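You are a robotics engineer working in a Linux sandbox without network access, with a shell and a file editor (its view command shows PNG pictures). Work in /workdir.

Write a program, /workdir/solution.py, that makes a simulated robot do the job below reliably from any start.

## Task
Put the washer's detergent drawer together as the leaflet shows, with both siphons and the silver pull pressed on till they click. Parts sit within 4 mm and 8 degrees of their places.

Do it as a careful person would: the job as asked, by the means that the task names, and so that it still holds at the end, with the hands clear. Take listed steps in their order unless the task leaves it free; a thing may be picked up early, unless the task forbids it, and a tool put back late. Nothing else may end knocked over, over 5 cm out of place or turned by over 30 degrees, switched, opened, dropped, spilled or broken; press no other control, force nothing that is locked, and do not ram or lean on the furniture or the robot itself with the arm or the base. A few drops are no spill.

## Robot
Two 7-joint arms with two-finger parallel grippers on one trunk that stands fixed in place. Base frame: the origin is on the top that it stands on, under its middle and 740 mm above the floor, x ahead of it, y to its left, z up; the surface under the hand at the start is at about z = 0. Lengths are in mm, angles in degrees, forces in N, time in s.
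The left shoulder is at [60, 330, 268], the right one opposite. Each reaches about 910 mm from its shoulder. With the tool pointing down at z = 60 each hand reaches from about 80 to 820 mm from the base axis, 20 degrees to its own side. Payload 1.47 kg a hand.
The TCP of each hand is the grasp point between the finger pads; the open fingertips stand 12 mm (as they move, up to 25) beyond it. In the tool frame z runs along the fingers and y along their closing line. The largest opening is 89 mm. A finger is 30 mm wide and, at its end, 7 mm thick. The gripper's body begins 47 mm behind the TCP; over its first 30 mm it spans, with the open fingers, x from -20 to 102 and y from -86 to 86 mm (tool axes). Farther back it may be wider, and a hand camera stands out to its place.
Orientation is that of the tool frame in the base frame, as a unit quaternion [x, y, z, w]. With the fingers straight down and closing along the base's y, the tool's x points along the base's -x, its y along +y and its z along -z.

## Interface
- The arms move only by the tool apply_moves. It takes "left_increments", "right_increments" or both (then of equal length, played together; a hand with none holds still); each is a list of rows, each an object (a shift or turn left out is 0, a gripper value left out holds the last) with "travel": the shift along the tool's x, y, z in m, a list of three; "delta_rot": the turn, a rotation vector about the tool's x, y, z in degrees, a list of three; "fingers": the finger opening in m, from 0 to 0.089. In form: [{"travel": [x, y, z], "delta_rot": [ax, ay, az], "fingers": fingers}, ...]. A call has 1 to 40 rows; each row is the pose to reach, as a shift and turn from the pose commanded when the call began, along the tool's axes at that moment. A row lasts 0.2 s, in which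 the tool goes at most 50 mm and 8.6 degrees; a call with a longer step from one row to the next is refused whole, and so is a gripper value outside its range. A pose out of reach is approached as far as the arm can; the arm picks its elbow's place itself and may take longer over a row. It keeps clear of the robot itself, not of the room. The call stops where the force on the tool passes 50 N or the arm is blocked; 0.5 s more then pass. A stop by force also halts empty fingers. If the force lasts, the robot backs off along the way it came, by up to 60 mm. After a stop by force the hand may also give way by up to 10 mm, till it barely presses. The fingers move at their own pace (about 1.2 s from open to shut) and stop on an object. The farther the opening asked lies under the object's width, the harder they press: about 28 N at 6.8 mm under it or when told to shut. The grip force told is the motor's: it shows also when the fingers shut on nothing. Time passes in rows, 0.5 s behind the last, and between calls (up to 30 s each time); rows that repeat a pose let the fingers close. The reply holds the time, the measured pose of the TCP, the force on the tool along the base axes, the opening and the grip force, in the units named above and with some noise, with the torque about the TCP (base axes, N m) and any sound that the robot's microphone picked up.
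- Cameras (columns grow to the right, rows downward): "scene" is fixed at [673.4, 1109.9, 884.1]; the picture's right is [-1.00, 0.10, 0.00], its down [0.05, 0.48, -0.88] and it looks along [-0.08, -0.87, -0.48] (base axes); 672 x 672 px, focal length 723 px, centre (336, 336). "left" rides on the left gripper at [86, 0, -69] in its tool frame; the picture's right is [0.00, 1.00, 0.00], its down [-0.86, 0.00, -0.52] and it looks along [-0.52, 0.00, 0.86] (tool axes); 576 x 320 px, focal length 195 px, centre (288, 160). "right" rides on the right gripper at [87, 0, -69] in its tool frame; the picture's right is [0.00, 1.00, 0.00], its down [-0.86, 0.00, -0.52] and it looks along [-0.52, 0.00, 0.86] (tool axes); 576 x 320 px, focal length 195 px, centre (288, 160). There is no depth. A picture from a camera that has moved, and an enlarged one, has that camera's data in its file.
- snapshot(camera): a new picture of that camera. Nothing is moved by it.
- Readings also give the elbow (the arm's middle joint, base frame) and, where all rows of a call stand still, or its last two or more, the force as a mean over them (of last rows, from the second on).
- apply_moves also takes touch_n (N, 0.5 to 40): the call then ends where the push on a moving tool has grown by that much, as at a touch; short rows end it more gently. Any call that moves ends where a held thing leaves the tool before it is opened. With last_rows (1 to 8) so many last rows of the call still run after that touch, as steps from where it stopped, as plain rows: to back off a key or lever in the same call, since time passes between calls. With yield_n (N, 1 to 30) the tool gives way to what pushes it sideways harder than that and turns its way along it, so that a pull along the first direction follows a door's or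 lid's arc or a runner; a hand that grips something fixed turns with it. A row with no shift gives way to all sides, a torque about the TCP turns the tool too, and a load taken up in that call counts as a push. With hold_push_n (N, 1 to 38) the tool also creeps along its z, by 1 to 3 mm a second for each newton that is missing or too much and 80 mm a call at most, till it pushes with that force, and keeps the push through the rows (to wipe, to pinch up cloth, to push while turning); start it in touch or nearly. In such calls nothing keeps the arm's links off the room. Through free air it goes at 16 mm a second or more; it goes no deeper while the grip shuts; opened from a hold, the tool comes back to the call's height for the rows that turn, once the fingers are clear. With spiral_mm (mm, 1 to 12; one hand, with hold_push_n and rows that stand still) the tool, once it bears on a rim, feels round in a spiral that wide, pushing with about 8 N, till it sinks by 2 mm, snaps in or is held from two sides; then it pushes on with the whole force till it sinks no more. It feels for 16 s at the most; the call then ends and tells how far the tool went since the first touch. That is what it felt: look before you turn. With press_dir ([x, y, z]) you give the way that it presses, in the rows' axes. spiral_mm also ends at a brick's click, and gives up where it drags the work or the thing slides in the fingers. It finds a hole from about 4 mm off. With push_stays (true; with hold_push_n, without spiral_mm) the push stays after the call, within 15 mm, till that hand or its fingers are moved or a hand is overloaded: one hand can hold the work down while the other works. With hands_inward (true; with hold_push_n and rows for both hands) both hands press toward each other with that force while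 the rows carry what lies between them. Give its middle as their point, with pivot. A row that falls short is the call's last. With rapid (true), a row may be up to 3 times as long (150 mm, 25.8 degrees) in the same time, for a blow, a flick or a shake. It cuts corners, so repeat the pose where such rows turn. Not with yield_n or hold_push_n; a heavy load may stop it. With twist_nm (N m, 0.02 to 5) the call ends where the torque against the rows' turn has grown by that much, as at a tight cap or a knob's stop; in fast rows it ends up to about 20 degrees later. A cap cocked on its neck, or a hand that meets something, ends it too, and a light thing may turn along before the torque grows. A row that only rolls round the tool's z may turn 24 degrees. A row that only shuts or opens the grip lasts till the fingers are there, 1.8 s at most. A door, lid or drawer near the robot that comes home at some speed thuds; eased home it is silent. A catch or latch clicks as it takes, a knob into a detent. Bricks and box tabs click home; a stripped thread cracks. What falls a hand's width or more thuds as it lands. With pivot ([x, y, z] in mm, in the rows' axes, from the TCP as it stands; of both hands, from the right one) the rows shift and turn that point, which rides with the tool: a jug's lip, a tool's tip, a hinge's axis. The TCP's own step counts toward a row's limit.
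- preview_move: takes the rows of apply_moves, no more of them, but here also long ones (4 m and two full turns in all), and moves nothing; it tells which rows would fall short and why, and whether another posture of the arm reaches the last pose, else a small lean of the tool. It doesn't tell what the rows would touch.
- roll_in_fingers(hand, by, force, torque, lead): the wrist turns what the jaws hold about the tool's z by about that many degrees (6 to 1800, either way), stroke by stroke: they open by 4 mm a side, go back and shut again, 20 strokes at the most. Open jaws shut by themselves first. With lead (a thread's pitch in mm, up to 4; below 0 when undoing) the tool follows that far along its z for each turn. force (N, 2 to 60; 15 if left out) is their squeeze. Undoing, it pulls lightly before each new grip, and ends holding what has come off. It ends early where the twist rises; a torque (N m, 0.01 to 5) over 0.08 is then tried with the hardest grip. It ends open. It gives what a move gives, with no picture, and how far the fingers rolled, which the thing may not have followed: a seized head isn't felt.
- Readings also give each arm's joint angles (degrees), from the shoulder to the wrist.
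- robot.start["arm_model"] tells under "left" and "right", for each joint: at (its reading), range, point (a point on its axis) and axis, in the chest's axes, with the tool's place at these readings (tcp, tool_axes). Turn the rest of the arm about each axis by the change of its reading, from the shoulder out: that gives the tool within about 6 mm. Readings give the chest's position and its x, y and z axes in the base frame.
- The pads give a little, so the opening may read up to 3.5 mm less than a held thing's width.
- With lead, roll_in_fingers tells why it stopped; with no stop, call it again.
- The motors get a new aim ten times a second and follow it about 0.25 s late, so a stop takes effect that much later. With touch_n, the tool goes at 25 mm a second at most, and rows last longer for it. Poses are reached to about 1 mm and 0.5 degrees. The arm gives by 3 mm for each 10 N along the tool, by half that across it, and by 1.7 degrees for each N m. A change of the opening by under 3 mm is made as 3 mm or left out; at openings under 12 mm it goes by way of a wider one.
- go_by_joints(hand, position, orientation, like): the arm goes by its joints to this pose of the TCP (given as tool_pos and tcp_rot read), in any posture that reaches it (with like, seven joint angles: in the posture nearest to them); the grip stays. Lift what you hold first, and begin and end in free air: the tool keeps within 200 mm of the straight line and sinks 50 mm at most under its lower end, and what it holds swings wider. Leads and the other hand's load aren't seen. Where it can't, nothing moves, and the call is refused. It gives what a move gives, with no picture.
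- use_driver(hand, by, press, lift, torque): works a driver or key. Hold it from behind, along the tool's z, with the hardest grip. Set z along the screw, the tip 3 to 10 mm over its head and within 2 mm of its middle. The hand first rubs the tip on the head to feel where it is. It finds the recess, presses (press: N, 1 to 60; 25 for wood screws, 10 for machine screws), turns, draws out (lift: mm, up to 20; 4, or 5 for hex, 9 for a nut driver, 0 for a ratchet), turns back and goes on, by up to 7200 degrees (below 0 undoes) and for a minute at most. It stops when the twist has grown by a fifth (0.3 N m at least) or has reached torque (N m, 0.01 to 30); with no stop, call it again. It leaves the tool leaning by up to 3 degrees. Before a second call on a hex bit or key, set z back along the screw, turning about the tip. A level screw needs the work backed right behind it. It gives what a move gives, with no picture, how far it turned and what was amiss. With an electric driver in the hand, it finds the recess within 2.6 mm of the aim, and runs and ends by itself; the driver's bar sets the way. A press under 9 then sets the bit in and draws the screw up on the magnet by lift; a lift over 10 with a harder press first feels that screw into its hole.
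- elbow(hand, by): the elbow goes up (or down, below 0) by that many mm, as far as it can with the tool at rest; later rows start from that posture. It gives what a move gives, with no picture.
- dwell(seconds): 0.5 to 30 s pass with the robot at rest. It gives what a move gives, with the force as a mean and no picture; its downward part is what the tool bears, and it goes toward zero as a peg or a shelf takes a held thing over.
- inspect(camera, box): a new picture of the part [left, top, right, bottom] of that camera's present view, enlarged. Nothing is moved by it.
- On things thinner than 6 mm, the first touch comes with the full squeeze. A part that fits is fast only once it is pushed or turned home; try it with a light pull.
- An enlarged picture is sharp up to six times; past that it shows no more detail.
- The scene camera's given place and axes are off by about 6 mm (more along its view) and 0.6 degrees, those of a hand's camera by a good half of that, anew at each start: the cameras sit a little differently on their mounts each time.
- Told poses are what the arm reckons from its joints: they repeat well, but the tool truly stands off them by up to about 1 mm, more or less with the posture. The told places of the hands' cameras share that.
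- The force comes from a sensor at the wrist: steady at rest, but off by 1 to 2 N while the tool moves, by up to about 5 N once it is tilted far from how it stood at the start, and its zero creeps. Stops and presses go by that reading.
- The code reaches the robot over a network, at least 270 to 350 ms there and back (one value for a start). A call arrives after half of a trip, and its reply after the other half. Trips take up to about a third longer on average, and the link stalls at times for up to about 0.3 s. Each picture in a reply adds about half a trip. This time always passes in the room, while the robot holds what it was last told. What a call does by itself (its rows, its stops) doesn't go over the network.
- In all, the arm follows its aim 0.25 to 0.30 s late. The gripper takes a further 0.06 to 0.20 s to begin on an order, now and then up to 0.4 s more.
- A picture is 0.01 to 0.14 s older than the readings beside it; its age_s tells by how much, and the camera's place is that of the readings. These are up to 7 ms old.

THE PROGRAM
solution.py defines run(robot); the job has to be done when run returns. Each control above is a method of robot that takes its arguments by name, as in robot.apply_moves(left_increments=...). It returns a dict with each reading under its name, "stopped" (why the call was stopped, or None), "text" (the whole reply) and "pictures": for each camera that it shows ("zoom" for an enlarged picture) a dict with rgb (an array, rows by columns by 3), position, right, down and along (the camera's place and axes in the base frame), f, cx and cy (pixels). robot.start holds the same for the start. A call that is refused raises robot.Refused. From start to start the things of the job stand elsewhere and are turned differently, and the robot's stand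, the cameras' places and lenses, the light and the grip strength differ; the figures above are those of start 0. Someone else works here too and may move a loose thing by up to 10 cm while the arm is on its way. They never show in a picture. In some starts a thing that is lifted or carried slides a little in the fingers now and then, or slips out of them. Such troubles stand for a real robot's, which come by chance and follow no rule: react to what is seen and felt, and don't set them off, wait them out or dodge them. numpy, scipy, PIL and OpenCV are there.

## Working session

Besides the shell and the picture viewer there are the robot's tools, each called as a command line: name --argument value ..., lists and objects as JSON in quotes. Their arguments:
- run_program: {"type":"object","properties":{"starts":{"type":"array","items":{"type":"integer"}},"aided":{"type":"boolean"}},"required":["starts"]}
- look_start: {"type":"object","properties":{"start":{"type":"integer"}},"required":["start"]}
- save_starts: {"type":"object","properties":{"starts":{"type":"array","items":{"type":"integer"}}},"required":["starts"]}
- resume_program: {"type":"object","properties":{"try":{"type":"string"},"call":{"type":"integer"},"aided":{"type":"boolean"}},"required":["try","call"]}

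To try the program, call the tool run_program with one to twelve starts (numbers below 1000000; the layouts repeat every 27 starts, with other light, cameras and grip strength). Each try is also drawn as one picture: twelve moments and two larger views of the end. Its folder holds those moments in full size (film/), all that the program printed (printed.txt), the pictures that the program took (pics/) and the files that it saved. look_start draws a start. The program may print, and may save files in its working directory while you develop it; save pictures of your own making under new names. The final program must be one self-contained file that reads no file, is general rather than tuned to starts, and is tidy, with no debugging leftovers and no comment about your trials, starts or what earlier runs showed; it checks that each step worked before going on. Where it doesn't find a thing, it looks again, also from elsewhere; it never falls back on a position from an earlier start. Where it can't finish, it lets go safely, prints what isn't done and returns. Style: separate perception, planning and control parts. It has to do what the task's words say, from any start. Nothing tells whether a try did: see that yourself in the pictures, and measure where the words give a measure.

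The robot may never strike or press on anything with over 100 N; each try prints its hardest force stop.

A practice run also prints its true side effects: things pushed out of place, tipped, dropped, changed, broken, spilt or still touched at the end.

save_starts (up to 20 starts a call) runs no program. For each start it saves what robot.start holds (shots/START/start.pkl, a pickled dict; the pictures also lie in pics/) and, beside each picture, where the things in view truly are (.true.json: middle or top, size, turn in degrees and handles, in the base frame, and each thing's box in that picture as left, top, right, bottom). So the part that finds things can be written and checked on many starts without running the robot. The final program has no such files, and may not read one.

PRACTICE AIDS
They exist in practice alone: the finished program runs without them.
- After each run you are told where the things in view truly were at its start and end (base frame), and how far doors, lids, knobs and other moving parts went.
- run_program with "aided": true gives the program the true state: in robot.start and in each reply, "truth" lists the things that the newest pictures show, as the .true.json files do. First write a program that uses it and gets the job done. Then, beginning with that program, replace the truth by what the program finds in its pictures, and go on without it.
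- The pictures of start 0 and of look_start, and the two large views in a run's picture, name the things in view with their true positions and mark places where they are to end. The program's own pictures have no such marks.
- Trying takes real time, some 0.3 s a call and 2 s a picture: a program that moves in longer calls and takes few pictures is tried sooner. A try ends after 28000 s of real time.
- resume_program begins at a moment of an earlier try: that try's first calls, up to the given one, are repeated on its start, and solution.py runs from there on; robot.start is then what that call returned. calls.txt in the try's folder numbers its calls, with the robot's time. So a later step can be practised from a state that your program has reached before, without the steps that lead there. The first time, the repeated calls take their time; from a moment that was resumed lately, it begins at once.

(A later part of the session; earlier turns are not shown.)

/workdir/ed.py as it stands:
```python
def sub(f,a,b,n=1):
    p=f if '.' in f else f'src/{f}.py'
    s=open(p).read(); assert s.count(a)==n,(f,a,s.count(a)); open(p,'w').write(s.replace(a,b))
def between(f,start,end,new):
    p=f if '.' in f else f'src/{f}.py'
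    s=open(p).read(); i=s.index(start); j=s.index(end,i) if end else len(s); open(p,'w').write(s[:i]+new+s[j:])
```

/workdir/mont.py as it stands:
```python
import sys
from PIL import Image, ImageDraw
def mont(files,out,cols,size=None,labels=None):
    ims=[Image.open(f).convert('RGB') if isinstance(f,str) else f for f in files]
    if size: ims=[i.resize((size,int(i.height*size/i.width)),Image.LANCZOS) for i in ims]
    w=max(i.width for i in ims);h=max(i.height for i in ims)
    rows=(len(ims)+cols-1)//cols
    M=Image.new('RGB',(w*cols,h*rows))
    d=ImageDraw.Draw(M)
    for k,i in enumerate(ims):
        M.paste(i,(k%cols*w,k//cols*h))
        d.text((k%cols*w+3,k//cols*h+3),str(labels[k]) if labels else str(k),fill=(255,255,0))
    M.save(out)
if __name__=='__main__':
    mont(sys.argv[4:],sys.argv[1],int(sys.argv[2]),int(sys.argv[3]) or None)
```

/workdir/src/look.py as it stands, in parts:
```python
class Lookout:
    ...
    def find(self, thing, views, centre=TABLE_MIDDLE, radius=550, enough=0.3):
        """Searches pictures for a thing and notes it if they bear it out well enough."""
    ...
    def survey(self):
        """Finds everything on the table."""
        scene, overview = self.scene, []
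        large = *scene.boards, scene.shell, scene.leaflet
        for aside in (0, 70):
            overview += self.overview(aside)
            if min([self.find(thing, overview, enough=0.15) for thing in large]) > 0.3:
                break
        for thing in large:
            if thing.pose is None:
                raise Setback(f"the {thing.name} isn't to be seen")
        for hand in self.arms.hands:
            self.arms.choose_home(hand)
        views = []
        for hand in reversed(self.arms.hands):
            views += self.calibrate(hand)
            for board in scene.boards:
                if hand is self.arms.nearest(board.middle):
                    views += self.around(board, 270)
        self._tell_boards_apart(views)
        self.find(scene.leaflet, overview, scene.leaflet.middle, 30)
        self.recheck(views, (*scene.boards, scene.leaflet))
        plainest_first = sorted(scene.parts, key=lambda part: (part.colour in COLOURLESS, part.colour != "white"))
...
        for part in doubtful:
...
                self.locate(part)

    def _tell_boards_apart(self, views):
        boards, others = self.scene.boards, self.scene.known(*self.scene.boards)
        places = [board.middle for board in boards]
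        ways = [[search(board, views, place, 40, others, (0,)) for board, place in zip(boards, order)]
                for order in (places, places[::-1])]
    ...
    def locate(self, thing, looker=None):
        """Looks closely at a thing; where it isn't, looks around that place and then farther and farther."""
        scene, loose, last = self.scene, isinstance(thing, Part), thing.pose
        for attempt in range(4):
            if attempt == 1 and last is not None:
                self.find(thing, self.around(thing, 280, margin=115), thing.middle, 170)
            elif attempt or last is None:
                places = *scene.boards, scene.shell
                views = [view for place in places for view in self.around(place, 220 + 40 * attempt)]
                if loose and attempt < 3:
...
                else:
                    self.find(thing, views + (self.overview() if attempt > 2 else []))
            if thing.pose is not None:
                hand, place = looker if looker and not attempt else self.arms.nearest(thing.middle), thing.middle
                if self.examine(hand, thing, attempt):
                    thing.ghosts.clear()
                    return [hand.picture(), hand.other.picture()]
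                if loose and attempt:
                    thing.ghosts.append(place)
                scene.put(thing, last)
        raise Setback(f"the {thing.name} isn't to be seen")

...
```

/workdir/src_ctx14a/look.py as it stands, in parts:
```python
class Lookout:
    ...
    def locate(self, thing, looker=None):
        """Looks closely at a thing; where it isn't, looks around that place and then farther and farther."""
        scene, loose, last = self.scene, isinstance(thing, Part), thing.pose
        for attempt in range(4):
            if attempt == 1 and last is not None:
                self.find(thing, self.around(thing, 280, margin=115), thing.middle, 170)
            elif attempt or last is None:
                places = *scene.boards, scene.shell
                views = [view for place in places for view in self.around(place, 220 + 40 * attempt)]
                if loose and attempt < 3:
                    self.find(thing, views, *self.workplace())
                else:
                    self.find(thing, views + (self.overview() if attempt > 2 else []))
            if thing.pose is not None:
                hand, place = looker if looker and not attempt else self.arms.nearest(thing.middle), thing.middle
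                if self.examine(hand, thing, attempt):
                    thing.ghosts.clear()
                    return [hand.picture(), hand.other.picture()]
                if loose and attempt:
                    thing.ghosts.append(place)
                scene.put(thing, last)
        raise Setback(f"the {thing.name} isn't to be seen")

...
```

```bash
cd /workdir && export OMP_NUM_THREADS=1 OPENBLAS_NUM_THREADS=1 && cat > e97.py <<'E'
exec(open('ed.py').read())
sub('look','''        doubtful = [part for part in plainest_first if self.find(part, views, part.board.middle, 240) < 0.5
                    and self.find(part, views, *self.workplace()) < 0.55]
        for part in doubtful:
            self.locate(part)

    def workplace(self):
        """The places around which a part is most likely to lie, and how far around them."""
        return [thing.middle for thing in (*self.scene.boards, self.scene.shell)], 280
''','''        doubtful = [part for part in plainest_first if self.find(part, views, part.board.middle, 240) < 0.5]
        for part in doubtful:
            with contextlib.suppress(Setback):  # it is looked for again when its turn comes
                self.locate(part)
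''')
sub('look','''                    self.find(thing, views, *self.workplace())
''','''                    self.find(thing, views, [place.middle for place in places], 280)
''')
E
python e97.py; grep -n workplace src/*.py; (python t58b.py '' 38 > f_new2.txt 2>&1 &) ; python t85.py src; sleep 200; wc -l f_new2.txt; grep BAD f_new2.txt; cat h0.txt | head -14
```

```text
all [ 0.77  1.56  2.23 12.03] y [0.24 0.56 1.01]
   pink siphon     46 err [0.8 1.2 1.7] share [0.64 0.71 0.78]
   blue siphon     44 err [0.9 1.6 2.2] share [0.53 0.73 0.8 ]
   release catch   43 err [0.9 1.7 2.4] share [0.72 0.79 0.83]
   orange flap     43 err [0.7 1.3 1.9] share [0.68 0.72 0.79]
   teal flap       42 err [0.6 1.6 3. ] share [0.69 0.72 0.79]
   dark sieve      41 err [0.8 2.1 2.5] share [0.67 0.71 0.8 ]
   slotted cover   42 err [0.6 1.1 1.9] share [0.68 0.73 0.78]
   gel cup         46 err [0.9 1.7 2. ] share [0.61 0.67 0.73]
   front panel     45 err [0.6 1.3 7.3] share [0.62 0.65 0.73]
   silver pull     33 err [ 1.1  2.4 12. ] share [0.67 0.68 0.72]
0.79 0.7 [-1.41 -0.8  -0.9 ]
0.85 0.5 [-0.49 -1.35 -0.34]
0.87 0.7 [ 0.13 -1.29 -1.04]
0.83 0.5 [-0.87 -1.27 -1.16]
75 f_new2.txt
32 cases
```

```bash
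cd /workdir && export OMP_NUM_THREADS=1 OPENBLAS_NUM_THREADS=1 && python t85.py src_ctx13a | head -11; sleep 100; wc -l f_new2.txt; grep BAD f_new2.txt; python build.py final && awk 'length>120' solution.py; grep -n "log(" solution.py; python -m pyflakes solution.py 2>&1 | head
```

```text
all [ 0.77  1.56  2.23 12.03] y [0.24 0.56 1.01]
   pink siphon     46 err [0.8 1.2 1.7] share [0.64 0.71 0.78]
   blue siphon     44 err [0.9 1.6 2.2] share [0.53 0.73 0.8 ]
   release catch   43 err [0.9 1.7 2.4] share [0.72 0.79 0.83]
   orange flap     43 err [0.7 1.3 1.9] share [0.68 0.72 0.79]
   teal flap       42 err [0.6 1.6 3. ] share [0.69 0.72 0.79]
   dark sieve      41 err [0.8 2.1 2.5] share [0.67 0.71 0.8 ]
   slotted cover   42 err [0.6 1.1 1.9] share [0.68 0.73 0.78]
   gel cup         46 err [0.9 1.7 2. ] share [0.61 0.67 0.73]
   front panel     45 err [0.6 1.3 7.3] share [0.62 0.65 0.73]
   silver pull     33 err [ 1.1  2.4 12. ] share [0.67 0.68 0.72]
117 f_new2.txt
2503 lines
567:        return np.log(cv2.GaussianBlur(self.rgb.astype(np.float32), (0, 0), 0.8) + 20)
772:        sigma, kept = 1.3 ** round(np.log(max(sigma, 1.0)) / np.log(1.3)), self.maps[k]
python3.13: No module named pyflakes
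Exception ignored on flushing sys.stdout:
BrokenPipeError: [Errno 32] Broken pipe
```

```bash
cd /workdir && rm -rf src_ctx14b && cp -r src src_ctx14b && cp solution.py final_ctx14b.py && ls runs | grep -E "start(104[1-5]|104[7-9]|105[01])$"; echo ok
```

```text
ok
```

run_program --starts '[1041,1042,1043,1044,1045,1047,1048,1049,1050,1051]'

```text
start 1041: the program ran to its end; ended at 1021 s after 513 calls; force stops 0; side effects: none; picture: runs/044_start1041/film.png
truly, at the start (base frame, mm): detergent drawer shell middle [534.0, -72.0, 20.0], turned 81.0 degrees; teal flap middle [626.0, -253.0, 35.0], turned 90.0 degrees; dark sieve middle [625.0, -353.0, 35.0], turned 90.0 degrees; orange flap middle [614.0, 142.0, 35.0], turned 91.0 degrees; gel cup middle [446.0, 122.0, 32.0], turned 67.0 degrees; slotted cover middle [453.0, 240.0, 27.0], turned 91.0 degrees; release catch middle [513.0, 149.0, 32.0], turned -100.0 degrees; drawer front panel middle [452.0, -302.0, 43.0], turned 90.0 degrees; blue siphon middle [659.0, 146.0, 17.0], turned -50.0 degrees; pink siphon middle [634.0, 225.0, 20.0], turned -18.0 degrees; silver drawer pull middle [537.0, -407.0, 19.0], turned -88.0 degrees; insert board middle [528.0, 191.0, 11.0], turned 91.0 degrees; detergent drawer leaflet middle [224.0, -16.0, 133.0], turned 76.0 degrees; panel board middle [550.0, -303.0, 11.0], turned 90.0 degrees
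truly, at the end (base frame, mm): detergent drawer shell middle [533.0, -72.0, 20.0], turned 81.0 degrees; teal flap middle [523.0, -121.0, 31.0], turned 81.0 degrees; dark sieve middle [456.0, -110.0, 31.0], turned 81.0 degrees; orange flap middle [568.0, -17.0, 31.0], turned 81.0 degrees; gel cup middle [583.0, -130.0, 28.0], turned -99.0 degrees; slotted cover middle [592.0, -71.0, 44.0], turned 81.0 degrees; release catch middle [510.0, -57.0, 28.0], turned -99.0 degrees; drawer front panel middle [651.0, -91.0, 36.0], turned 81.0 degrees; blue siphon middle [458.0, -49.0, 32.0], turned 178.0 degrees; pink siphon middle [488.0, -4.0, 32.0], turned 66.0 degrees; silver drawer pull middle [660.0, -93.0, 60.0], turned 81.0 degrees; detergent drawer leaflet middle [224.0, -16.0, 133.0], turned 76.0 degrees; panel board middle [550.0, -303.0, 11.0], turned 90.0 degrees
The drawer is put together.

start 1042: the program ran to its end; ended at 1071 s after 533 calls; force stops 0; side effects: none; picture: runs/044_start1042/film.png
truly, at the start (base frame, mm): detergent drawer shell middle [529.0, 21.0, 20.0], turned -102.0 degrees; teal flap middle [574.0, -214.0, 35.0], turned 83.0 degrees; dark sieve middle [561.0, -313.0, 35.0], turned 83.0 degrees; orange flap middle [565.0, 195.0, 35.0], turned 90.0 degrees; gel cup middle [395.0, 195.0, 32.0], turned 90.0 degrees; slotted cover middle [405.0, 295.0, 27.0], turned 90.0 degrees; release catch middle [649.0, 257.0, 7.0], turned -126.0 degrees; drawer front panel middle [451.0, -338.0, 43.0], turned 24.0 degrees; blue siphon middle [557.0, 246.0, 18.0], turned -150.0 degrees; pink siphon middle [492.0, 270.0, 20.0], turned -138.0 degrees; silver drawer pull middle [523.0, -205.0, 19.0], turned -124.0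 degrees; insert board middle [480.0, 245.0, 11.0], turned 90.0 degrees; detergent drawer leaflet middle [185.0, -36.0, 133.0], turned 94.0 degrees; panel board middle [493.0, -254.0, 11.0], turned 83.0 degrees
truly, at the end (base frame, mm): detergent drawer shell middle [532.0, 18.0, 20.0], turned -103.0 degrees; teal flap middle [546.0, 65.0, 31.0], turned -103.0 degrees; dark sieve middle [611.0, 51.0, 31.0], turned 78.0 degrees; orange flap middle [494.0, -34.0, 31.0], turned 77.0 degrees; gel cup middle [487.0, 79.0, 28.0], turned 77.0 degrees; slotted cover middle [473.0, 21.0, 44.0], turned 77.0 degrees; release catch middle [555.0, 3.0, 28.0], turned -104.0 degrees; drawer front panel middle [416.0, 45.0, 36.0], turned -103.0 degrees; blue siphon middle [606.0, -9.0, 32.0], turned 91.0 degrees; pink siphon middle [572.0, -53.0, 32.0], turned 73.0 degrees; silver drawer pull middle [407.0, 47.0, 60.0], turned -103.0 degrees
The drawer is put together.

start 1043: the program ran to its end; ended at 1063 s after 520 calls; force stops 0; side effects: none; picture: runs/044_start1043/film.png
truly, at the start (base frame, mm): detergent drawer shell middle [512.0, 27.0, 20.0], turned 94.0 degrees; teal flap middle [555.0, -170.0, 35.0], turned 90.0 degrees; dark sieve middle [555.0, -270.0, 35.0], turned 90.0 degrees; orange flap middle [566.0, 241.0, 35.0], turned 90.0 degrees; gel cup middle [455.0, 216.0, 32.0], turned 62.0 degrees; slotted cover middle [491.0, 319.0, 19.0], turned -3.0 degrees; release catch middle [541.0, 314.0, 32.0], turned -77.0 degrees; drawer front panel middle [423.0, -261.0, 43.0], turned 88.0 degrees; blue siphon middle [597.0, 266.0, 18.0], turned 73.0 degrees; pink siphon middle [612.0, 354.0, 18.0], turned -89.0 degrees;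 silver drawer pull middle [638.0, -227.0, 10.0], turned 72.0 degrees; insert board middle [481.0, 291.0, 11.0], turned 90.0 degrees; detergent drawer leaflet middle [173.0, -46.0, 133.0], turned 92.0 degrees; panel board middle [480.0, -220.0, 11.0], turned 90.0 degrees
truly, at the end (base frame, mm): detergent drawer shell middle [516.0, 28.0, 20.0], turned 94.0 degrees; teal flap middle [518.0, -22.0, 31.0], turned 95.0 degrees; dark sieve middle [450.0, -26.0, 31.0], turned 95.0 degrees; orange flap middle [536.0, 90.0, 31.0], turned 95.0 degrees; gel cup middle [578.0, -17.0, 28.0], turned -86.0 degrees; slotted cover middle [573.0, 42.0, 44.0], turned -86.0 degrees; release catch middle [490.0, 36.0, 28.0], turned -86.0 degrees; drawer front panel middle [635.0, 37.0, 36.0], turned 94.0 degrees; blue siphon middle [438.0, 32.0, 32.0], turned -113.0 degrees; pink siphon middle [457.0, 84.0, 32.0], turned -102.0 degrees; silver drawer pull middle [645.0, 38.0, 60.0], turned 94.0 degrees; panel board middle [481.0, -220.0, 11.0], turned 90.0 degrees; detergent drawer leaflet middle [173.0, -46.0, 133.0], turned 92.0 degrees; insert board middle [481.0, 291.0, 11.0], turned 90.0 degrees
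The drawer is put together.

start 1044: the program ran to its end; ended at 1029 s after 546 calls; force stops 0; side effects: none; picture: runs/044_start1044/film.png
truly, at the start (base frame, mm): detergent drawer shell middle [532.0, -78.0, 20.0], turned 96.0 degrees; teal flap middle [606.0, -259.0, 35.0], turned 90.0 degrees; dark sieve middle [605.0, -359.0, 35.0], turned 90.0 degrees; orange flap middle [615.0, 145.0, 35.0], turned 90.0 degrees; gel cup middle [453.0, 117.0, 32.0], turned -87.0 degrees; slotted cover middle [447.0, 226.0, 27.0], turned -114.0 degrees; release catch middle [545.0, 256.0, 32.0], turned 68.0 degrees; drawer front panel middle [431.0, -308.0, 43.0], turned 90.0 degrees; blue siphon middle [654.0, 192.0, 17.0], turned 80.0 degrees; pink siphon middle [572.0, 176.0, 20.0], turned 169.0 degrees; silver drawer pull middle [651.0, -317.0, 19.0], turned 73.0 degrees; panel board middle [530.0, -309.0, 11.0], turned 90.0 degrees; detergent drawer leaflet middle [218.0, -17.0, 133.0], turned 81.0 degrees; insert board middle [530.0, 195.0, 11.0], turned 90.0 degrees
truly, at the end (base frame, mm): detergent drawer shell middle [533.0, -79.0, 20.0], turned 96.0 degrees; teal flap middle [536.0, -129.0, 31.0], turned 96.0 degrees; dark sieve middle [469.0, -136.0, 31.0], turned 97.0 degrees; orange flap middle [552.0, -16.0, 31.0], turned 96.0 degrees; gel cup middle [595.0, -123.0, 28.0], turned -84.0 degrees; slotted cover middle [590.0, -63.0, 44.0], turned -84.0 degrees; release catch middle [507.0, -72.0, 28.0], turned 96.0 degrees; drawer front panel middle [652.0, -67.0, 36.0], turned 96.0 degrees; blue siphon middle [455.0, -78.0, 32.0], turned 73.0 degrees; pink siphon middle [472.0, -26.0, 32.0], turned -140.0 degrees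; silver drawer pull middle [661.0, -66.0, 60.0], turned 96.0 degrees; panel board middle [531.0, -309.0, 11.0], turned 90.0 degrees
The slotted cover: the swing was stopped (left hand): the held thing left the tool; the commanded pose is now the measured one.
The silver pull: the swing was stopped (right hand): the held thing left the tool; the commanded pose is now the measured one.
The drawer is put together.

start 1045: the program ran to its end; ended at 1370 s after 668 calls; force stops 0; side effects: none; picture: runs/044_start1045/film.png
truly, at the start (base frame, mm): detergent drawer shell middle [569.0, 144.0, 20.0], turned 78.0 degrees; teal flap middle [602.0, -65.0, 35.0], turned 90.0 degrees; dark sieve middle [601.0, -165.0, 35.0], turned 90.0 degrees; orange flap middle [596.0, 344.0, 35.0], turned 88.0 degrees; gel cup middle [441.0, 335.0, 32.0], turned 122.0 degrees; slotted cover middle [432.0, 437.0, 27.0], turned 60.0 degrees; release catch middle [610.0, 427.0, 32.0], turned -125.0 degrees; drawer front panel middle [428.0, -114.0, 43.0], turned 90.0 degrees; blue siphon middle [516.0, 392.0, 18.0], turned 32.0 degrees; pink siphon middle [556.0, 331.0, 20.0], turned 117.0 degrees; silver drawer pull middle [682.0, -56.0, 16.0], turned -102.0 degrees; panel board middle [527.0, -114.0, 11.0], turned 90.0 degrees; insert board middle [514.0, 398.0, 11.0], turned 88.0 degrees; detergent drawer leaflet middle [205.0, 40.0, 133.0], turned 85.0 degrees
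truly, at the end (base frame, mm): detergent drawer shell middle [567.0, 146.0, 20.0], turned 78.0 degrees; teal flap middle [555.0, 97.0, 31.0], turned 78.0 degrees; dark sieve middle [488.0, 113.0, 31.0], turned 78.0 degrees; orange flap middle [604.0, 201.0, 31.0], turned 78.0 degrees; gel cup middle [613.0, 84.0, 28.0], turned -102.0 degrees; slotted cover middle [625.0, 144.0, 44.0], turned 78.0 degrees; release catch middle [545.0, 162.0, 28.0], turned -102.0 degrees; drawer front panel middle [684.0, 122.0, 36.0], turned 78.0 degrees; blue siphon middle [493.0, 172.0, 32.0], turned 50.0 degrees; pink siphon middle [526.0, 216.0, 32.0], turned 37.0 degrees; silver drawer pull middle [693.0, 120.0, 60.0], turned 78.0 degrees; insert board middle [514.0, 398.0, 11.0], turned 88.0 degrees
The dark sieve: the swing was stopped (right hand): the held thing left the tool; the commanded pose is now the measured one.
The slotted cover: it doesn't find its way in.
The drawer is put together.

start 1047: the program ran to its end; ended at 1346 s after 641 calls; force stops 0; side effects: none; picture: runs/044_start1047/film.png
truly, at the start (base frame, mm): detergent drawer shell middle [538.0, 36.0, 20.0], turned 73.0 degrees; teal flap middle [618.0, -169.0, 35.0], turned 91.0 degrees; dark sieve middle [621.0, -269.0, 35.0], turned 91.0 degrees; orange flap middle [615.0, 245.0, 35.0], turned 90.0 degrees; gel cup middle [453.0, 205.0, 32.0], turned -175.0 degrees; slotted cover middle [408.0, 348.0, 22.0], turned 170.0 degrees; release catch middle [691.0, 211.0, 7.0], turned -117.0 degrees; drawer front panel middle [511.0, -300.0, 43.0], turned 58.0 degrees; blue siphon middle [437.0, 274.0, 18.0], turned 33.0 degrees; pink siphon middle [508.0, 342.0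, 20.0], turned -102.0 degrees; silver drawer pull middle [660.0, -179.0, 19.0], turned -93.0 degrees; detergent drawer leaflet middle [222.0, 76.0, 133.0], turned 93.0 degrees; panel board middle [545.0, -220.0, 11.0], turned 91.0 degrees; insert board middle [530.0, 295.0, 11.0], turned 90.0 degrees
truly, at the end (base frame, mm): detergent drawer shell middle [538.0, 39.0, 20.0], turned 72.0 degrees; teal flap middle [521.0, -8.0, 31.0], turned -107.0 degrees; dark sieve middle [456.0, 13.0, 31.0], turned 73.0 degrees; orange flap middle [580.0, 89.0, 31.0], turned 72.0 degrees; gel cup middle [578.0, -26.0, 28.0], turned -107.0 degrees; slotted cover middle [596.0, 31.0, 44.0], turned 72.0 degrees; release catch middle [517.0, 57.0, 28.0], turned -107.0 degrees; drawer front panel middle [651.0, 3.0, 36.0], turned 72.0 degrees; blue siphon middle [467.0, 72.0, 32.0], turned -116.0 degrees; pink siphon middle [504.0, 113.0, 32.0], turned 88.0 degrees; silver drawer pull middle [660.0, 0.0, 60.0], turned 72.0 degrees; insert board middle [530.0, 295.0, 11.0], turned 90.0 degrees
The drawer is put together.

start 1048: the program ran to its end; ended at 1242 s after 653 calls; force stops 0; side effects: none; picture: runs/044_start1048/film.png
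truly, at the start (base frame, mm): detergent drawer shell middle [535.0, 20.0, 20.0], turned 98.0 degrees; teal flap middle [622.0, -165.0, 35.0], turned 89.0 degrees; dark sieve middle [621.0, -265.0, 35.0], turned 89.0 degrees; orange flap middle [618.0, 239.0, 35.0], turned 89.0 degrees; gel cup middle [449.0, 242.0, 32.0], turned 89.0 degrees; slotted cover middle [573.0, 227.0, 19.0], turned 5.0 degrees; release catch middle [614.0, 309.0, 32.0], turned -1.0 degrees; drawer front panel middle [448.0, -213.0, 43.0], turned 89.0 degrees; blue siphon middle [516.0, 244.0, 18.0], turned 73.0 degrees; pink siphon middle [462.0, 303.0, 20.0], turned -122.0 degrees; silver drawer pull middle [554.0, -300.0, 19.0], turned -35.0 degrees; insert board middle [534.0, 290.0, 11.0], turned 89.0 degrees; detergent drawer leaflet middle [217.0, 23.0, 133.0], turned 100.0 degrees
truly, at the end (base frame, mm): detergent drawer shell middle [534.0, 20.0, 20.0], turned 97.0 degrees; teal flap middle [538.0, -29.0, 31.0], turned -83.0 degrees; dark sieve middle [471.0, -39.0, 31.0], turned 97.0 degrees; orange flap middle [552.0, 83.0, 31.0], turned 97.0 degrees; gel cup middle [598.0, -21.0, 28.0], turned -83.0 degrees; slotted cover middle [591.0, 37.0, 44.0], turned -83.0 degrees; release catch middle [509.0, 27.0, 28.0], turned -83.0 degrees; drawer front panel middle [652.0, 35.0, 36.0], turned 97.0 degrees; blue siphon middle [455.0, 21.0, 32.0], turned 38.0 degrees; pink siphon middle [472.0, 73.0, 32.0], turned 133.0 degrees; silver drawer pull middle [662.0, 36.0, 60.0], turned 97.0 degrees; insert board middle [535.0, 290.0, 11.0], turned 89.0 degrees; detergent drawer leaflet middle [217.0, 23.0, 133.0], turned 99.0 degrees
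The teal flap: the lift was stopped in row 5 (right hand): the held thing left the tool; the commanded pose is now the measured one.
The slotted cover: the swing was stopped (left hand): the held thing left the tool; the commanded pose is now the measured one.
The drawer is put together.

start 1049: the program ran to its end; ended at 1038 s after 539 calls; force stops 0; side effects: none; picture: runs/044_start1049/film.png
truly, at the start (base frame, mm): detergent drawer shell middle [515.0, -84.0, 20.0], turned 89.0 degrees; teal flap middle [604.0, -269.0, 35.0], turned 89.0 degrees; dark sieve middle [603.0, -369.0, 35.0], turned 89.0 degrees; orange flap middle [598.0, 130.0, 35.0], turned 89.0 degrees; gel cup middle [428.0, 134.0, 32.0], turned 89.0 degrees; slotted cover middle [441.0, 234.0, 27.0], turned 89.0 degrees; release catch middle [564.0, 192.0, 32.0], turned 70.0 degrees; drawer front panel middle [429.0, -317.0, 43.0], turned 89.0 degrees; blue siphon middle [538.0, 119.0, 18.0], turned -93.0 degrees; pink siphon middle [490.0, 119.0, 20.0], turned 155.0 degrees; silver drawer pull middle [671.0, -335.0, 17.0], turned 142.0 degrees; insert board middle [515.0, 182.0, 11.0], turned 89.0 degrees; panel board middle [528.0, -318.0, 11.0], turned 89.0 degrees; detergent drawer leaflet middle [213.0, -15.0, 133.0], turned 80.0 degrees
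truly, at the end (base frame, mm): detergent drawer shell middle [517.0, -84.0, 20.0], turned 89.0 degrees; teal flap middle [515.0, -134.0, 31.0], turned 89.0 degrees; dark sieve middle [447.0, -133.0, 31.0], turned 89.0 degrees; orange flap middle [544.0, -25.0, 31.0], turned 89.0 degrees; gel cup middle [575.0, -136.0, 28.0], turned 89.0 degrees; slotted cover middle [576.0, -76.0, 44.0], turned 89.0 degrees; release catch middle [493.0, -74.0, 28.0], turned 89.0 degrees; drawer front panel middle [637.0, -86.0, 36.0], turned 89.0 degrees; blue siphon middle [440.0, -73.0, 32.0], turned 31.0 degrees; pink siphon middle [464.0, -23.0, 32.0], turned -96.0 degrees; silver drawer pull middle [646.0, -86.0, 60.0], turned 89.0 degrees; panel board middle [528.0, -318.0, 11.0], turned 89.0 degrees
The drawer is put together.

start 1050: the program ran to its end; ended at 1191 s after 587 calls; force stops 0; side effects: none; picture: runs/044_start1050/film.png
truly, at the start (base frame, mm): detergent drawer shell middle [540.0, -59.0, 20.0], turned 89.0 degrees; teal flap middle [618.0, -266.0, 35.0], turned 92.0 degrees; dark sieve middle [621.0, -366.0, 35.0], turned 92.0 degrees; orange flap middle [613.0, 140.0, 35.0], turned 90.0 degrees; gel cup middle [443.0, 139.0, 32.0], turned 90.0 degrees; slotted cover middle [452.0, 239.0, 27.0], turned 90.0 degrees; release catch middle [657.0, 155.0, 32.0], turned -90.0 degrees; drawer front panel middle [666.0, -259.0, 43.0], turned -94.0 degrees; blue siphon middle [564.0, 212.0, 18.0], turned 72.0 degrees; pink siphon middle [642.0, 237.0, 20.0], turned -60.0 degrees; silver drawer pull middle [540.0, -445.0, 10.0], turned 3.0 degrees; detergent drawer leaflet middle [203.0, -21.0, 133.0], turned 77.0 degrees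; panel board middle [545.0, -319.0, 11.0], turned 92.0 degrees; insert board middle [528.0, 190.0, 11.0], turned 90.0 degrees
truly, at the end (base frame, mm): detergent drawer shell middle [542.0, -60.0, 20.0], turned 90.0 degrees; teal flap middle [540.0, -110.0, 31.0], turned 90.0 degrees; dark sieve middle [471.0, -110.0, 31.0], turned 90.0 degrees; orange flap middle [568.0, 0.0, 31.0], turned 89.0 degrees; gel cup middle [600.0, -111.0, 28.0], turned -91.0 degrees; slotted cover middle [601.0, -51.0, 44.0], turned 90.0 degrees; release catch middle [517.0, -50.0, 28.0], turned -91.0 degrees; drawer front panel middle [661.0, -62.0, 36.0], turned 90.0 degrees; blue siphon middle [464.0, -49.0, 32.0], turned 10.0 degrees; pink siphon middle [488.0, 0.0, 32.0], turned 75.0 degrees; silver drawer pull middle [671.0, -62.0, 60.0], turned 90.0 degrees; detergent drawer leaflet middle [203.0, -21.0, 133.0], turned 77.0 degrees; panel board middle [544.0, -319.0, 11.0], turned 92.0 degrees
The silver pull: the swing was stopped (right hand): the held thing left the tool; the commanded pose is now the measured one.
The drawer is put together.

start 1051: the program ran to its end; ended at 1041 s after 515 calls; force stops 0; side effects: none; picture: runs/044_start1051/film.png
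truly, at the start (base frame, mm): detergent drawer shell middle [559.0, 24.0, 20.0], turned 0.0 degrees; teal flap middle [605.0, -170.0, 35.0], turned 90.0 degrees; dark sieve middle [605.0, -270.0, 35.0], turned 90.0 degrees; orange flap middle [615.0, 245.0, 35.0], turned 90.0 degrees; gel cup middle [456.0, 266.0, 32.0], turned -64.0 degrees; slotted cover middle [455.0, 345.0, 27.0], turned 90.0 degrees; release catch middle [565.0, 249.0, 32.0], turned -30.0 degrees; drawer front panel middle [431.0, -220.0, 43.0], turned 90.0 degrees; blue siphon middle [559.0, 316.0, 18.0], turned -29.0 degrees; pink siphon middle [668.0, 204.0, 17.0], turned -71.0 degrees; silver drawer pull middle [648.0, -299.0, 19.0], turned 99.0 degrees; insert board middle [530.0, 295.0, 11.0], turned 90.0 degrees; detergent drawer leaflet middle [207.0, -40.0, 133.0], turned 76.0 degrees
truly, at the end (base frame, mm): detergent drawer shell middle [562.0, 24.0, 20.0], turned -1.0 degrees; teal flap middle [513.0, 26.0, 31.0], turned 180.0 degrees; dark sieve middle [513.0, 94.0, 31.0], turned 180.0 degrees; orange flap middle [622.0, -1.0, 31.0], turned 0.0 degrees; gel cup middle [512.0, -34.0, 28.0], turned 180.0 degrees; slotted cover middle [572.0, -34.0, 44.0], turned 180.0 degrees; release catch middle [573.0, 49.0, 28.0], turned -1.0 degrees; drawer front panel middle [561.0, -94.0, 36.0], turned -1.0 degrees; blue siphon middle [573.0, 102.0, 32.0], turned 75.0 degrees; pink siphon middle [623.0, 78.0, 32.0], turned -17.0 degrees; silver drawer pull middle [561.0, -104.0, 60.0], turned -1.0 degrees; detergent drawer leaflet middle [207.0, -40.0, 133.0], turned 76.0 degrees; panel board middle [530.0, -220.0, 11.0], turned 90.0 degrees
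The drawer is put together.
```

```bash
cd /workdir && cat ver38.py | cut -c1-260 | head -40; cat endpics.py; ls runs/044_start1041; cmp solution.py final_ctx14b.py && echo same
```

```text
import numpy as np
# shell, teal, sieve, orange, cup, cover, catch, panel, blue, pink, pull : x y z yaw
D={
1032:"560 -37 20 91;559 -88 31 91;492 -89 31 91;584 23 31 91;620 -87 28 91;618 -26 44 -89;534 -27 28 -88;679 -34 36 91;482 -29 32 0;504 22 32 0;689 -34 60 91",
1033:"521 -23 20 96;525 -73 31 96;458 -80 31 96;539 39 31 -83;585 -65 28 96;578 -7 44 96;495 -16 28 -83;640 -10 36 96;443 -22 32 0;460 30 32 0;649 -9 60 96",
1034:"531 22 20 91;530 -28 31 91;462 -29 31 91;555 83 31 91;590 -27 28 91;589 34 44 -89;506 32 28 -89;650 24 36 91;453 30 32 0;475 81 32 0;660 25 60 91",
1035:"571 -66 20 165;619 -81 31 165;600 -146 31 165;520 -26 31 -15;635 -23 28 165;576 -8 44 -15;555 -88 28 -15;602 49 36 165;541 -139 32 0;499 -104 32 0;604 58 60 165",
1036:"542 44 20 102;550 -6 31 101;484 -20 31 101;554 108 31 101;609 7 28 101;597 65 44 102;516 48 28 102;658 68 36 102;464 38 32 0;476 91 32 0;668 70 60 102",
1037:"519 -73 20 88;516 -123 31 88;447 -120 31 88;546 -14 31 88;575 -126 28 88;577 -65 44 -92;494 -62 28 88;638 -77 36 88;441 -61 32 0;466 -11 32 0;648 -77 60 88",
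1038:"524 32 20 102;533 -18 31 103;466 -33 31 103;536 96 31 102;592 -4 28 -77;578 54 44 102;498 36 28 103;640 57 36 102;445 25 32 0;457 78 32 0;649 59 60 102",
1040:"539 93 20 89;536 43 31 89;468 44 31 89;565 153 31 89;597 42 28 89;598 103 44 -91;514 104 28 89;658 92 36 89;461 104 32 0;485 154 32 0;668 92 60 89",
1046:"538 -264 20 91;537 -313 31 91;469 -315 31 92;561 -203 31 91;597 -313 28 91;595 -251 44 91;512 -254 28 -88;657 -260 36 91;459 -256 32 0;481 -205 32 0;666 -260 60 91"}
S=dict(teal=(-50,2,30.8),sieve=(-50,70,30.8),orange=(60,-25,30.8),cup=(-50,-58,28),cover=(10,-58,44),catch=(10,25,28),panel=(0,-118.05,36),blue=(10,78,32),pink=(60,55,32),pull=(0,-126.9,60))
for k,s in D.items():
    a=np.array([r.split() for r in s.split(';')],float); c,s_=np.cos(np.radians(a[0,3])),np.sin(np.radians(a[0,3])); R=np.array([[c,-s_,0],[s_,c,0],[0,0,1]])
    e={n:np.linalg.norm((r[:3]-a[0,:3]*(1,1,0))@R-S[n]) for n,r in zip(S,a[1:])}
    y=max(abs((r[3]-a[0,3]+90)%180-90) for n,r in zip(S,a[1:]) if n not in('blue','pink'))
    w=max(e,key=e.get); print(k,f'worst {e[w]:.1f} mm ({w}), turn {y:.0f} deg')
import sys,glob
from mont import mont
rs=sorted(glob.glob(f'runs/{sys.argv[1]}_start*'))
fs=[sorted(glob.glob(r+'/pics/*.png'),key=lambda f:int(f.split('/')[-1].split('_')[0]))[int(sys.argv[2])] for r in rs]
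mont(fs,'pics/m.png',3,640,[r.split('start')[1] for r in rs])
calls.txt
film
film.png
pics
printed.txt
solution.py
same
```

```bash
cd /workdir && python - <<'E'
s=open('ver38.py').read()
a=s.index('D={'); b=s.index('S=dict')
D='''D={
1041:"533 -72 20 81;523 -121 31 81;456 -110 31 81;568 -17 31 81;583 -130 28 -99;592 -71 44 81;510 -57 28 -99;651 -91 36 81;458 -49 32 0;488 -4 32 0;660 -93 60 81",
1042:"532 18 20 -103;546 65 31 -103;611 51 31 78;494 -34 31 77;487 79 28 77;473 21 44 77;555 3 28 -104;416 45 36 -103;606 -9 32 0;572 -53 32 0;407 47 60 -103",
1043:"516 28 20 94;518 -22 31 95;450 -26 31 95;536 90 31 95;578 -17 28 -86;573 42 44 -86;490 36 28 -86;635 37 36 94;438 32 32 0;457 84 32 0;645 38 60 94",
1044:"533 -79 20 96;536 -129 31 96;469 -136 31 97;552 -16 31 96;595 -123 28 -84;590 -63 44 -84;507 -72 28 96;652 -67 36 96;455 -78 32 0;472 -26 32 0;661 -66 60 96",
1045:"567 146 20 78;555 97 31 78;488 113 31 78;604 201 31 78;613 84 28 -102;625 144 44 78;545 162 28 -102;684 122 36 78;493 172 32 0;526 216 32 0;693 120 60 78",
1047:"538 39 20 72;521 -8 31 -107;456 13 31 73;580 89 31 72;578 -26 28 -107;596 31 44 72;517 57 28 -107;651 3 36 72;467 72 32 0;504 113 32 0;660 0 60 72",
1048:"534 20 20 97;538 -29 31 -83;471 -39 31 97;552 83 31 97;598 -21 28 -83;591 37 44 -83;509 27 28 -83;652 35 36 97;455 21 32 0;472 73 32 0;662 36 60 97",
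1049:"517 -84 20 89;515 -134 31 89;447 -133 31 89;544 -25 31 89;575 -136 28 89;576 -76 44 89;493 -74 28 89;637 -86 36 89;440 -73 32 0;464 -23 32 0;646 -86 60 89",
1050:"542 -60 20 90;540 -110 31 90;471 -110 31 90;568 0 31 89;600 -111 28 -91;601 -51 44 90;517 -50 28 -91;661 -62 36 90;464 -49 32 0;488 0 32 0;671 -62 60 90",
1051:"562 24 20 -1;513 26 31 180;513 94 31 180;622 -1 31 0;512 -34 28 180;572 -34 44 180;573 49 28 -1;561 -94 36 -1;573 102 32 0;623 78 32 0;561 -104 60 -1"}
'''
open('ver44.py','w').write(s[:a]+D+s[b:])
E
python ver44.py; python endpics.py 044 -3
```

```text
1041 worst 2.0 mm (pull), turn 0 deg
1042 worst 1.5 mm (teal), turn 1 deg
1043 worst 2.7 mm (pull), turn 1 deg
1044 worst 1.8 mm (pull), turn 1 deg
1045 worst 1.9 mm (pull), turn 0 deg
1047 worst 1.3 mm (pull), turn 1 deg
1048 worst 2.1 mm (pull), turn 0 deg
1049 worst 2.1 mm (pull), turn 0 deg
1050 worst 2.9 mm (pull), turn 1 deg
1051 worst 1.7 mm (pull), turn 1 deg
```

View /workdir/pics/m.png

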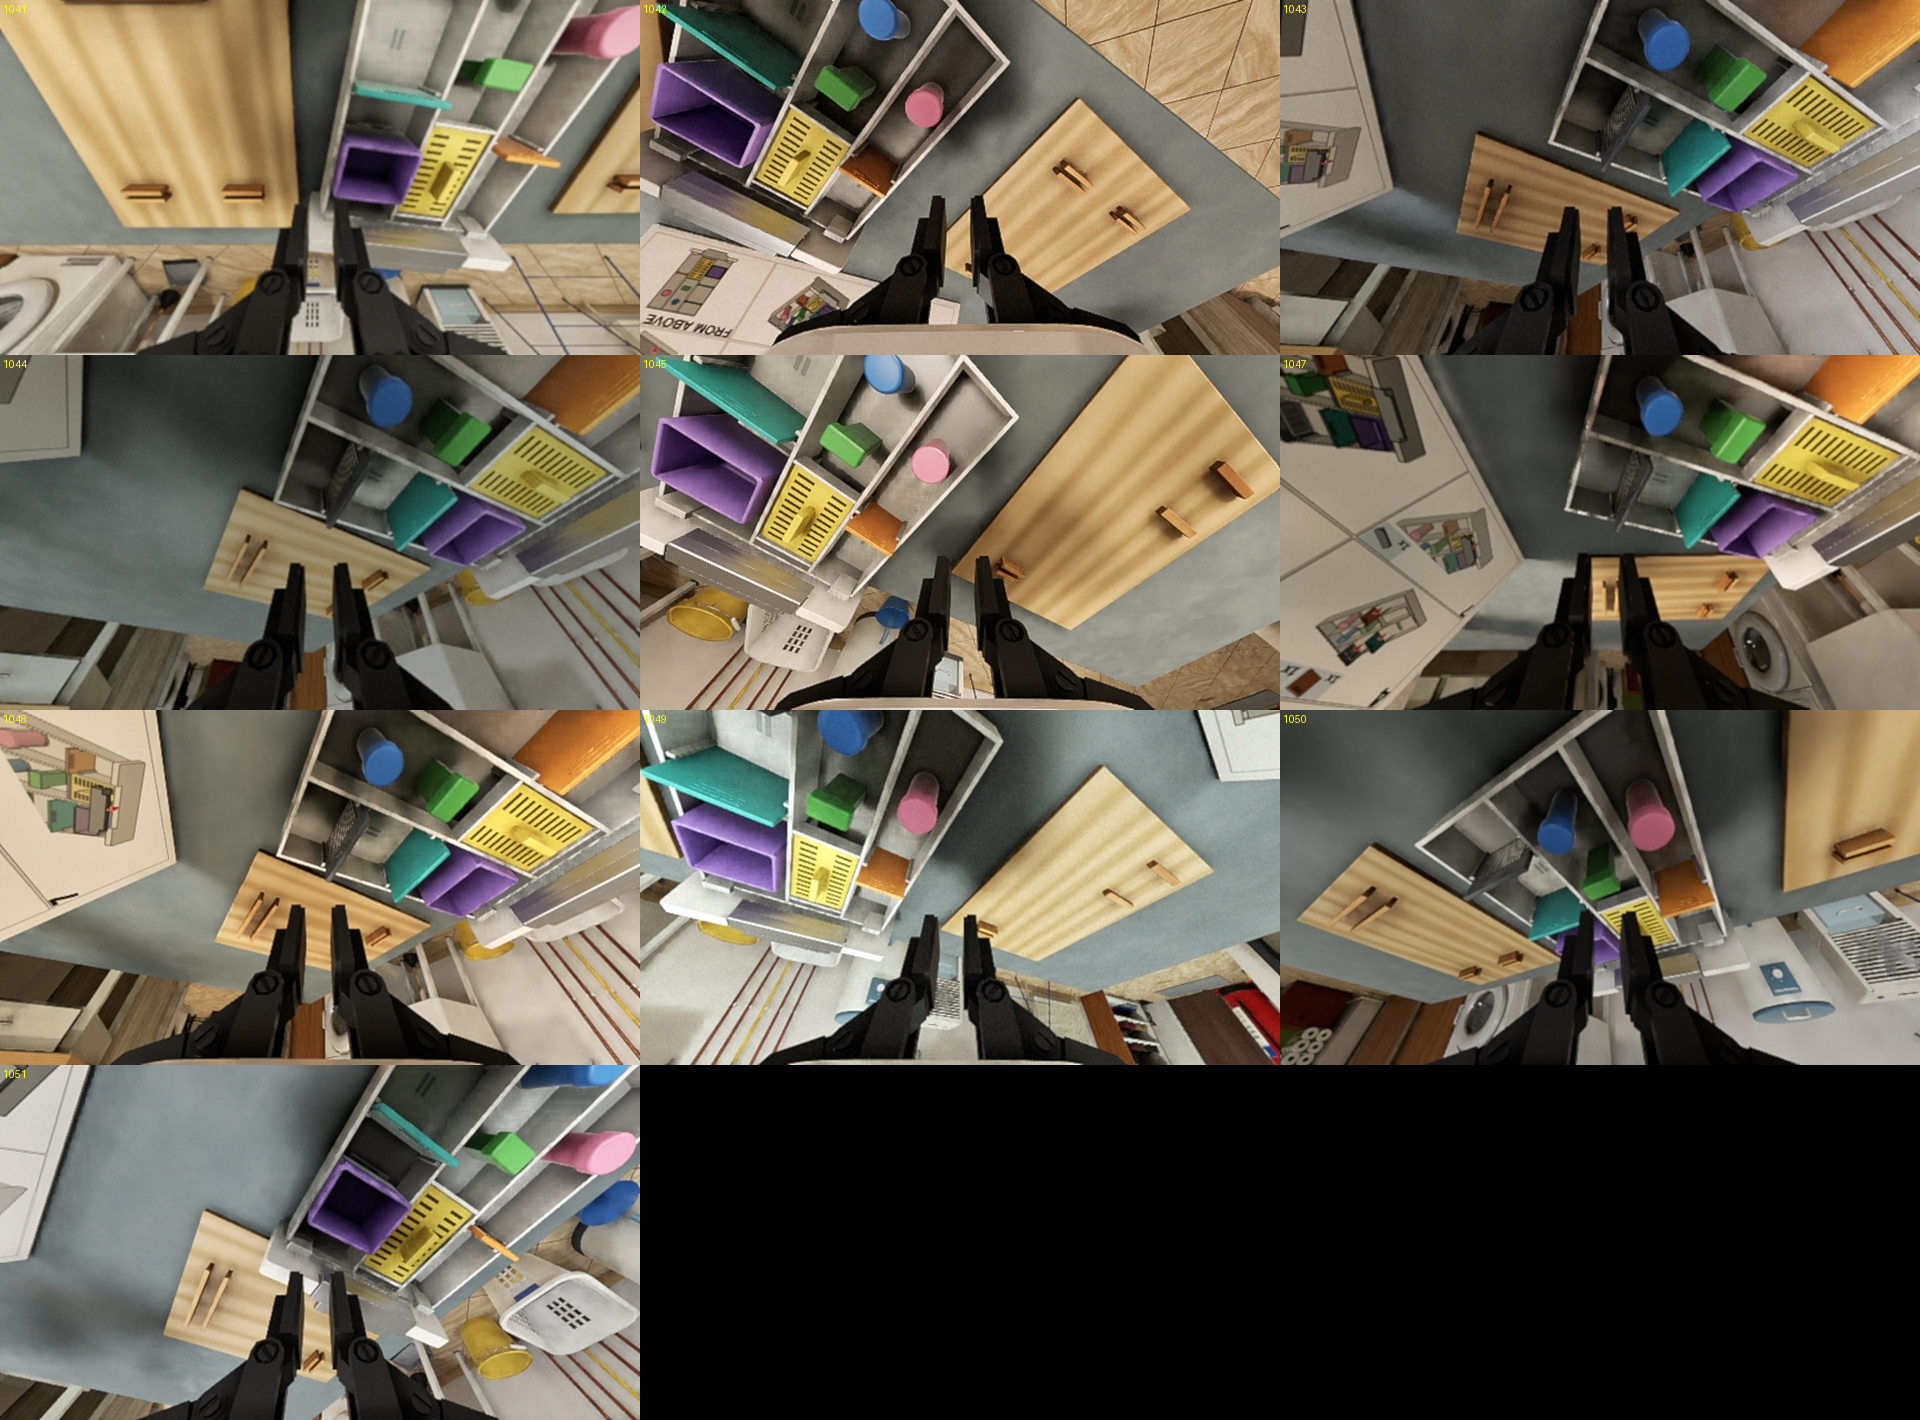

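```bash
cd /workdir && head -5 runs/044_start1041/calls.txt | cut -c1-250; for r in runs/044_start*; do echo $r $(grep -ciE "click|snap" $r/calls.txt); done; cat src/hand.py | sed -n 1,110p; ls runs/044_start1045/pics | sort -n | tail -5; ls runs/044_start1048/pics | wc -l
```

```text
1 1.2 s apply_moves
2 2.8 s apply_moves
3 7.0 s go_by_joints
4 10.3 s go_by_joints
5 13.5 s go_by_joints
runs/044_start1041 50
runs/044_start1042 60
runs/044_start1043 52
runs/044_start1044 57
runs/044_start1045 68
runs/044_start1047 75
runs/044_start1048 89
runs/044_start1049 70
runs/044_start1050 65
runs/044_start1051 52


# ======================================================================================================================
# Control
# ======================================================================================================================
STILL, UPWARD = np.zeros(6), np.eye(6)[2]  # twists of the tool


class Setback(Exception):
    """A step didn't work out."""


class Hand:
    """One arm with its gripper and camera."""

    def __init__(self, robot, name):
        self.robot, self.name = robot, name
        self.arm = Arm(robot.start["arm_model"][name], np.array(robot.start["chest position"]))
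        self.mount, self.white = np.eye(4), np.float32([0.02, -0.07])
        self.other = self.part = self.grip = None
        self.snaps = 0
        self._note(robot.start)
        self.home = self.joints
        self.lens = View(robot.start["pictures"][name], self)

    def _note(self, reply):
        self.tool = pose(reply[f"{self.name}_tool_pos"], Rotation.from_quat(reply[f"{self.name}_tcp_rot"]).as_matrix())
        self.joints = np.array(reply[f"{self.name}_joint angles"])
        self.width = reply[f"{self.name}_width"]
        self.force = np.array(reply[f"{self.name}_wrist_force"])
        self.snaps += any(sound in str(reply.get("heard")) for sound in ("snap", "click"))
        if self.part:
            self.part.pose = self.tool @ inverse(self.grip.hold)
        return reply

    def bear(self, part, grip):
        """Notes what the fingers hold, and how."""
        self.part, self.grip = part, grip
        part.held, part.pose = True, self.tool @ inverse(grip.hold)

    def forget_load(self):
        if self.part:
            self.part.held, self.part, self.grip = False, None, None

    def pinches(self, width):
        """Whether the shut fingers stand as far apart as something of this width keeps them."""
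        return max(width - 4.5, 1.2) < self.width < width + 1.5

    def skin(self, opening=None):
        """Points on the hand and its load, in the tool frame; of empty fingers also at another opening."""
        if self.part:
            return loaded_skin(self.part, self.grip)
        return np.vstack([hand_skin(round(width)) for width in {self.width, opening or self.width}])

    def picture(self, target=None, radius=None):
        """A picture of all that the camera sees, or one enlarged to a radius around a target."""
        lens = self.lens
        if target is not None:
            target = apply(lens.tool @ inverse(self.tool), target)
            half = np.clip(radius / lens.grain(target) / lens.size[1], 1 / 12, 1 / 2) * lens.size
            middle = np.clip(lens.project(target), half, lens.size - half)
        if target is None or half[1] > 0.45 * lens.size[1]:
            reply = self.robot.snapshot(camera=self.name)
        else:
            box = np.r_[middle - half, middle + half].round().astype(int).tolist()
            reply = self.robot.inspect(camera=self.name, box=box)
        return View(next(iter(reply["pictures"].values())), self)

    def run(self, twists, opening=None, **options):
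        """Plays rows, each a shift and turn from the present pose, along the base's axes."""
        rows = []
        for twist in twists:
            travel, spin = np.reshape(twist, (2, 3)) @ self.tool[:3, :3]
            rows.append({"travel": (travel / 1000).tolist(), "delta_rot": spin.tolist()})
            if opening is not None:
                rows[-1]["fingers"] = float(np.clip(opening, 0, FULL_OPENING)) / 1000
        return self._note(self.robot.apply_moves(**{f"{self.name}_increments": rows}, **options))

    def slide(self, goal, step=20.0, **options):
        """Goes to a pose in a straight line, by rows of about this length; tells why it was stopped, if it was."""
        twist = twist_between(self.tool, goal)
        count = int(np.clip(np.ceil(max(np.linalg.norm(twist[:3]) / step, np.linalg.norm(twist[3:]) / 5)), 1, 40))
        return self.run([twist * (k + 1) / count for k in range(count)], **options)["stopped"]

    def rise(self, by, step=15.0, **options):
        return self.slide(shifted(self.tool, by * Z), step, **options)

    def settle(self, goal, spots, tolerance):
        """Comes down on a pose till the spots that ride with the tool are right; tiny moves alone would stick."""
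        for _ in range(6):
            miss = apply(goal, spots) - apply(self.tool, spots)
            if np.abs(miss * (1, 1, 0.3)).max() < tolerance:
                break
            twist = twist_between(self.tool, goal)
            if np.linalg.norm(twist[:3]) > 25 or np.linalg.norm(twist[3:]) > 6:
                reason = self.slide(shifted(goal, 8 * Z), 5, touch_n=6)
            else:
                reason = self.run([twist + height * UPWARD for height in (8, 8, 5, 2, 0)], touch_n=10)["stopped"]
            if reason:
                raise Setback(f"the approach was {reason}")
        log("settled", _, np.abs(miss).max(axis=0))  # dev

    def set_fingers(self, opening):
        self.run([STILL] * 2, opening)

    def swing(self, posture, splits=3):
        """Goes to a posture by the joints; a leg of the way that is refused is made in halves."""
        for stop in self.arm.stops(self.joints, posture):
            tool = self.arm.forward(stop)[0]
            try:
713_left.png
716_left.json
716_left.png
718_left.json
718_left.png
476
```

```bash
cd /workdir && python - <<'E'
import glob
from mont import mont
fs=[];ns=[]
for r in ('1045','1048'):
    a=sorted(glob.glob(f'runs/044_start{r}/pics/*.png'),key=lambda f:int(f.split('/')[-1].split('_')[0]))
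    fs+=a[-4:]; ns+=[r+' '+f.split('/')[-1] for f in a[-4:]]
mont(fs,'pics/m.png',2,950,ns)
E
```

```text
(no output)
```

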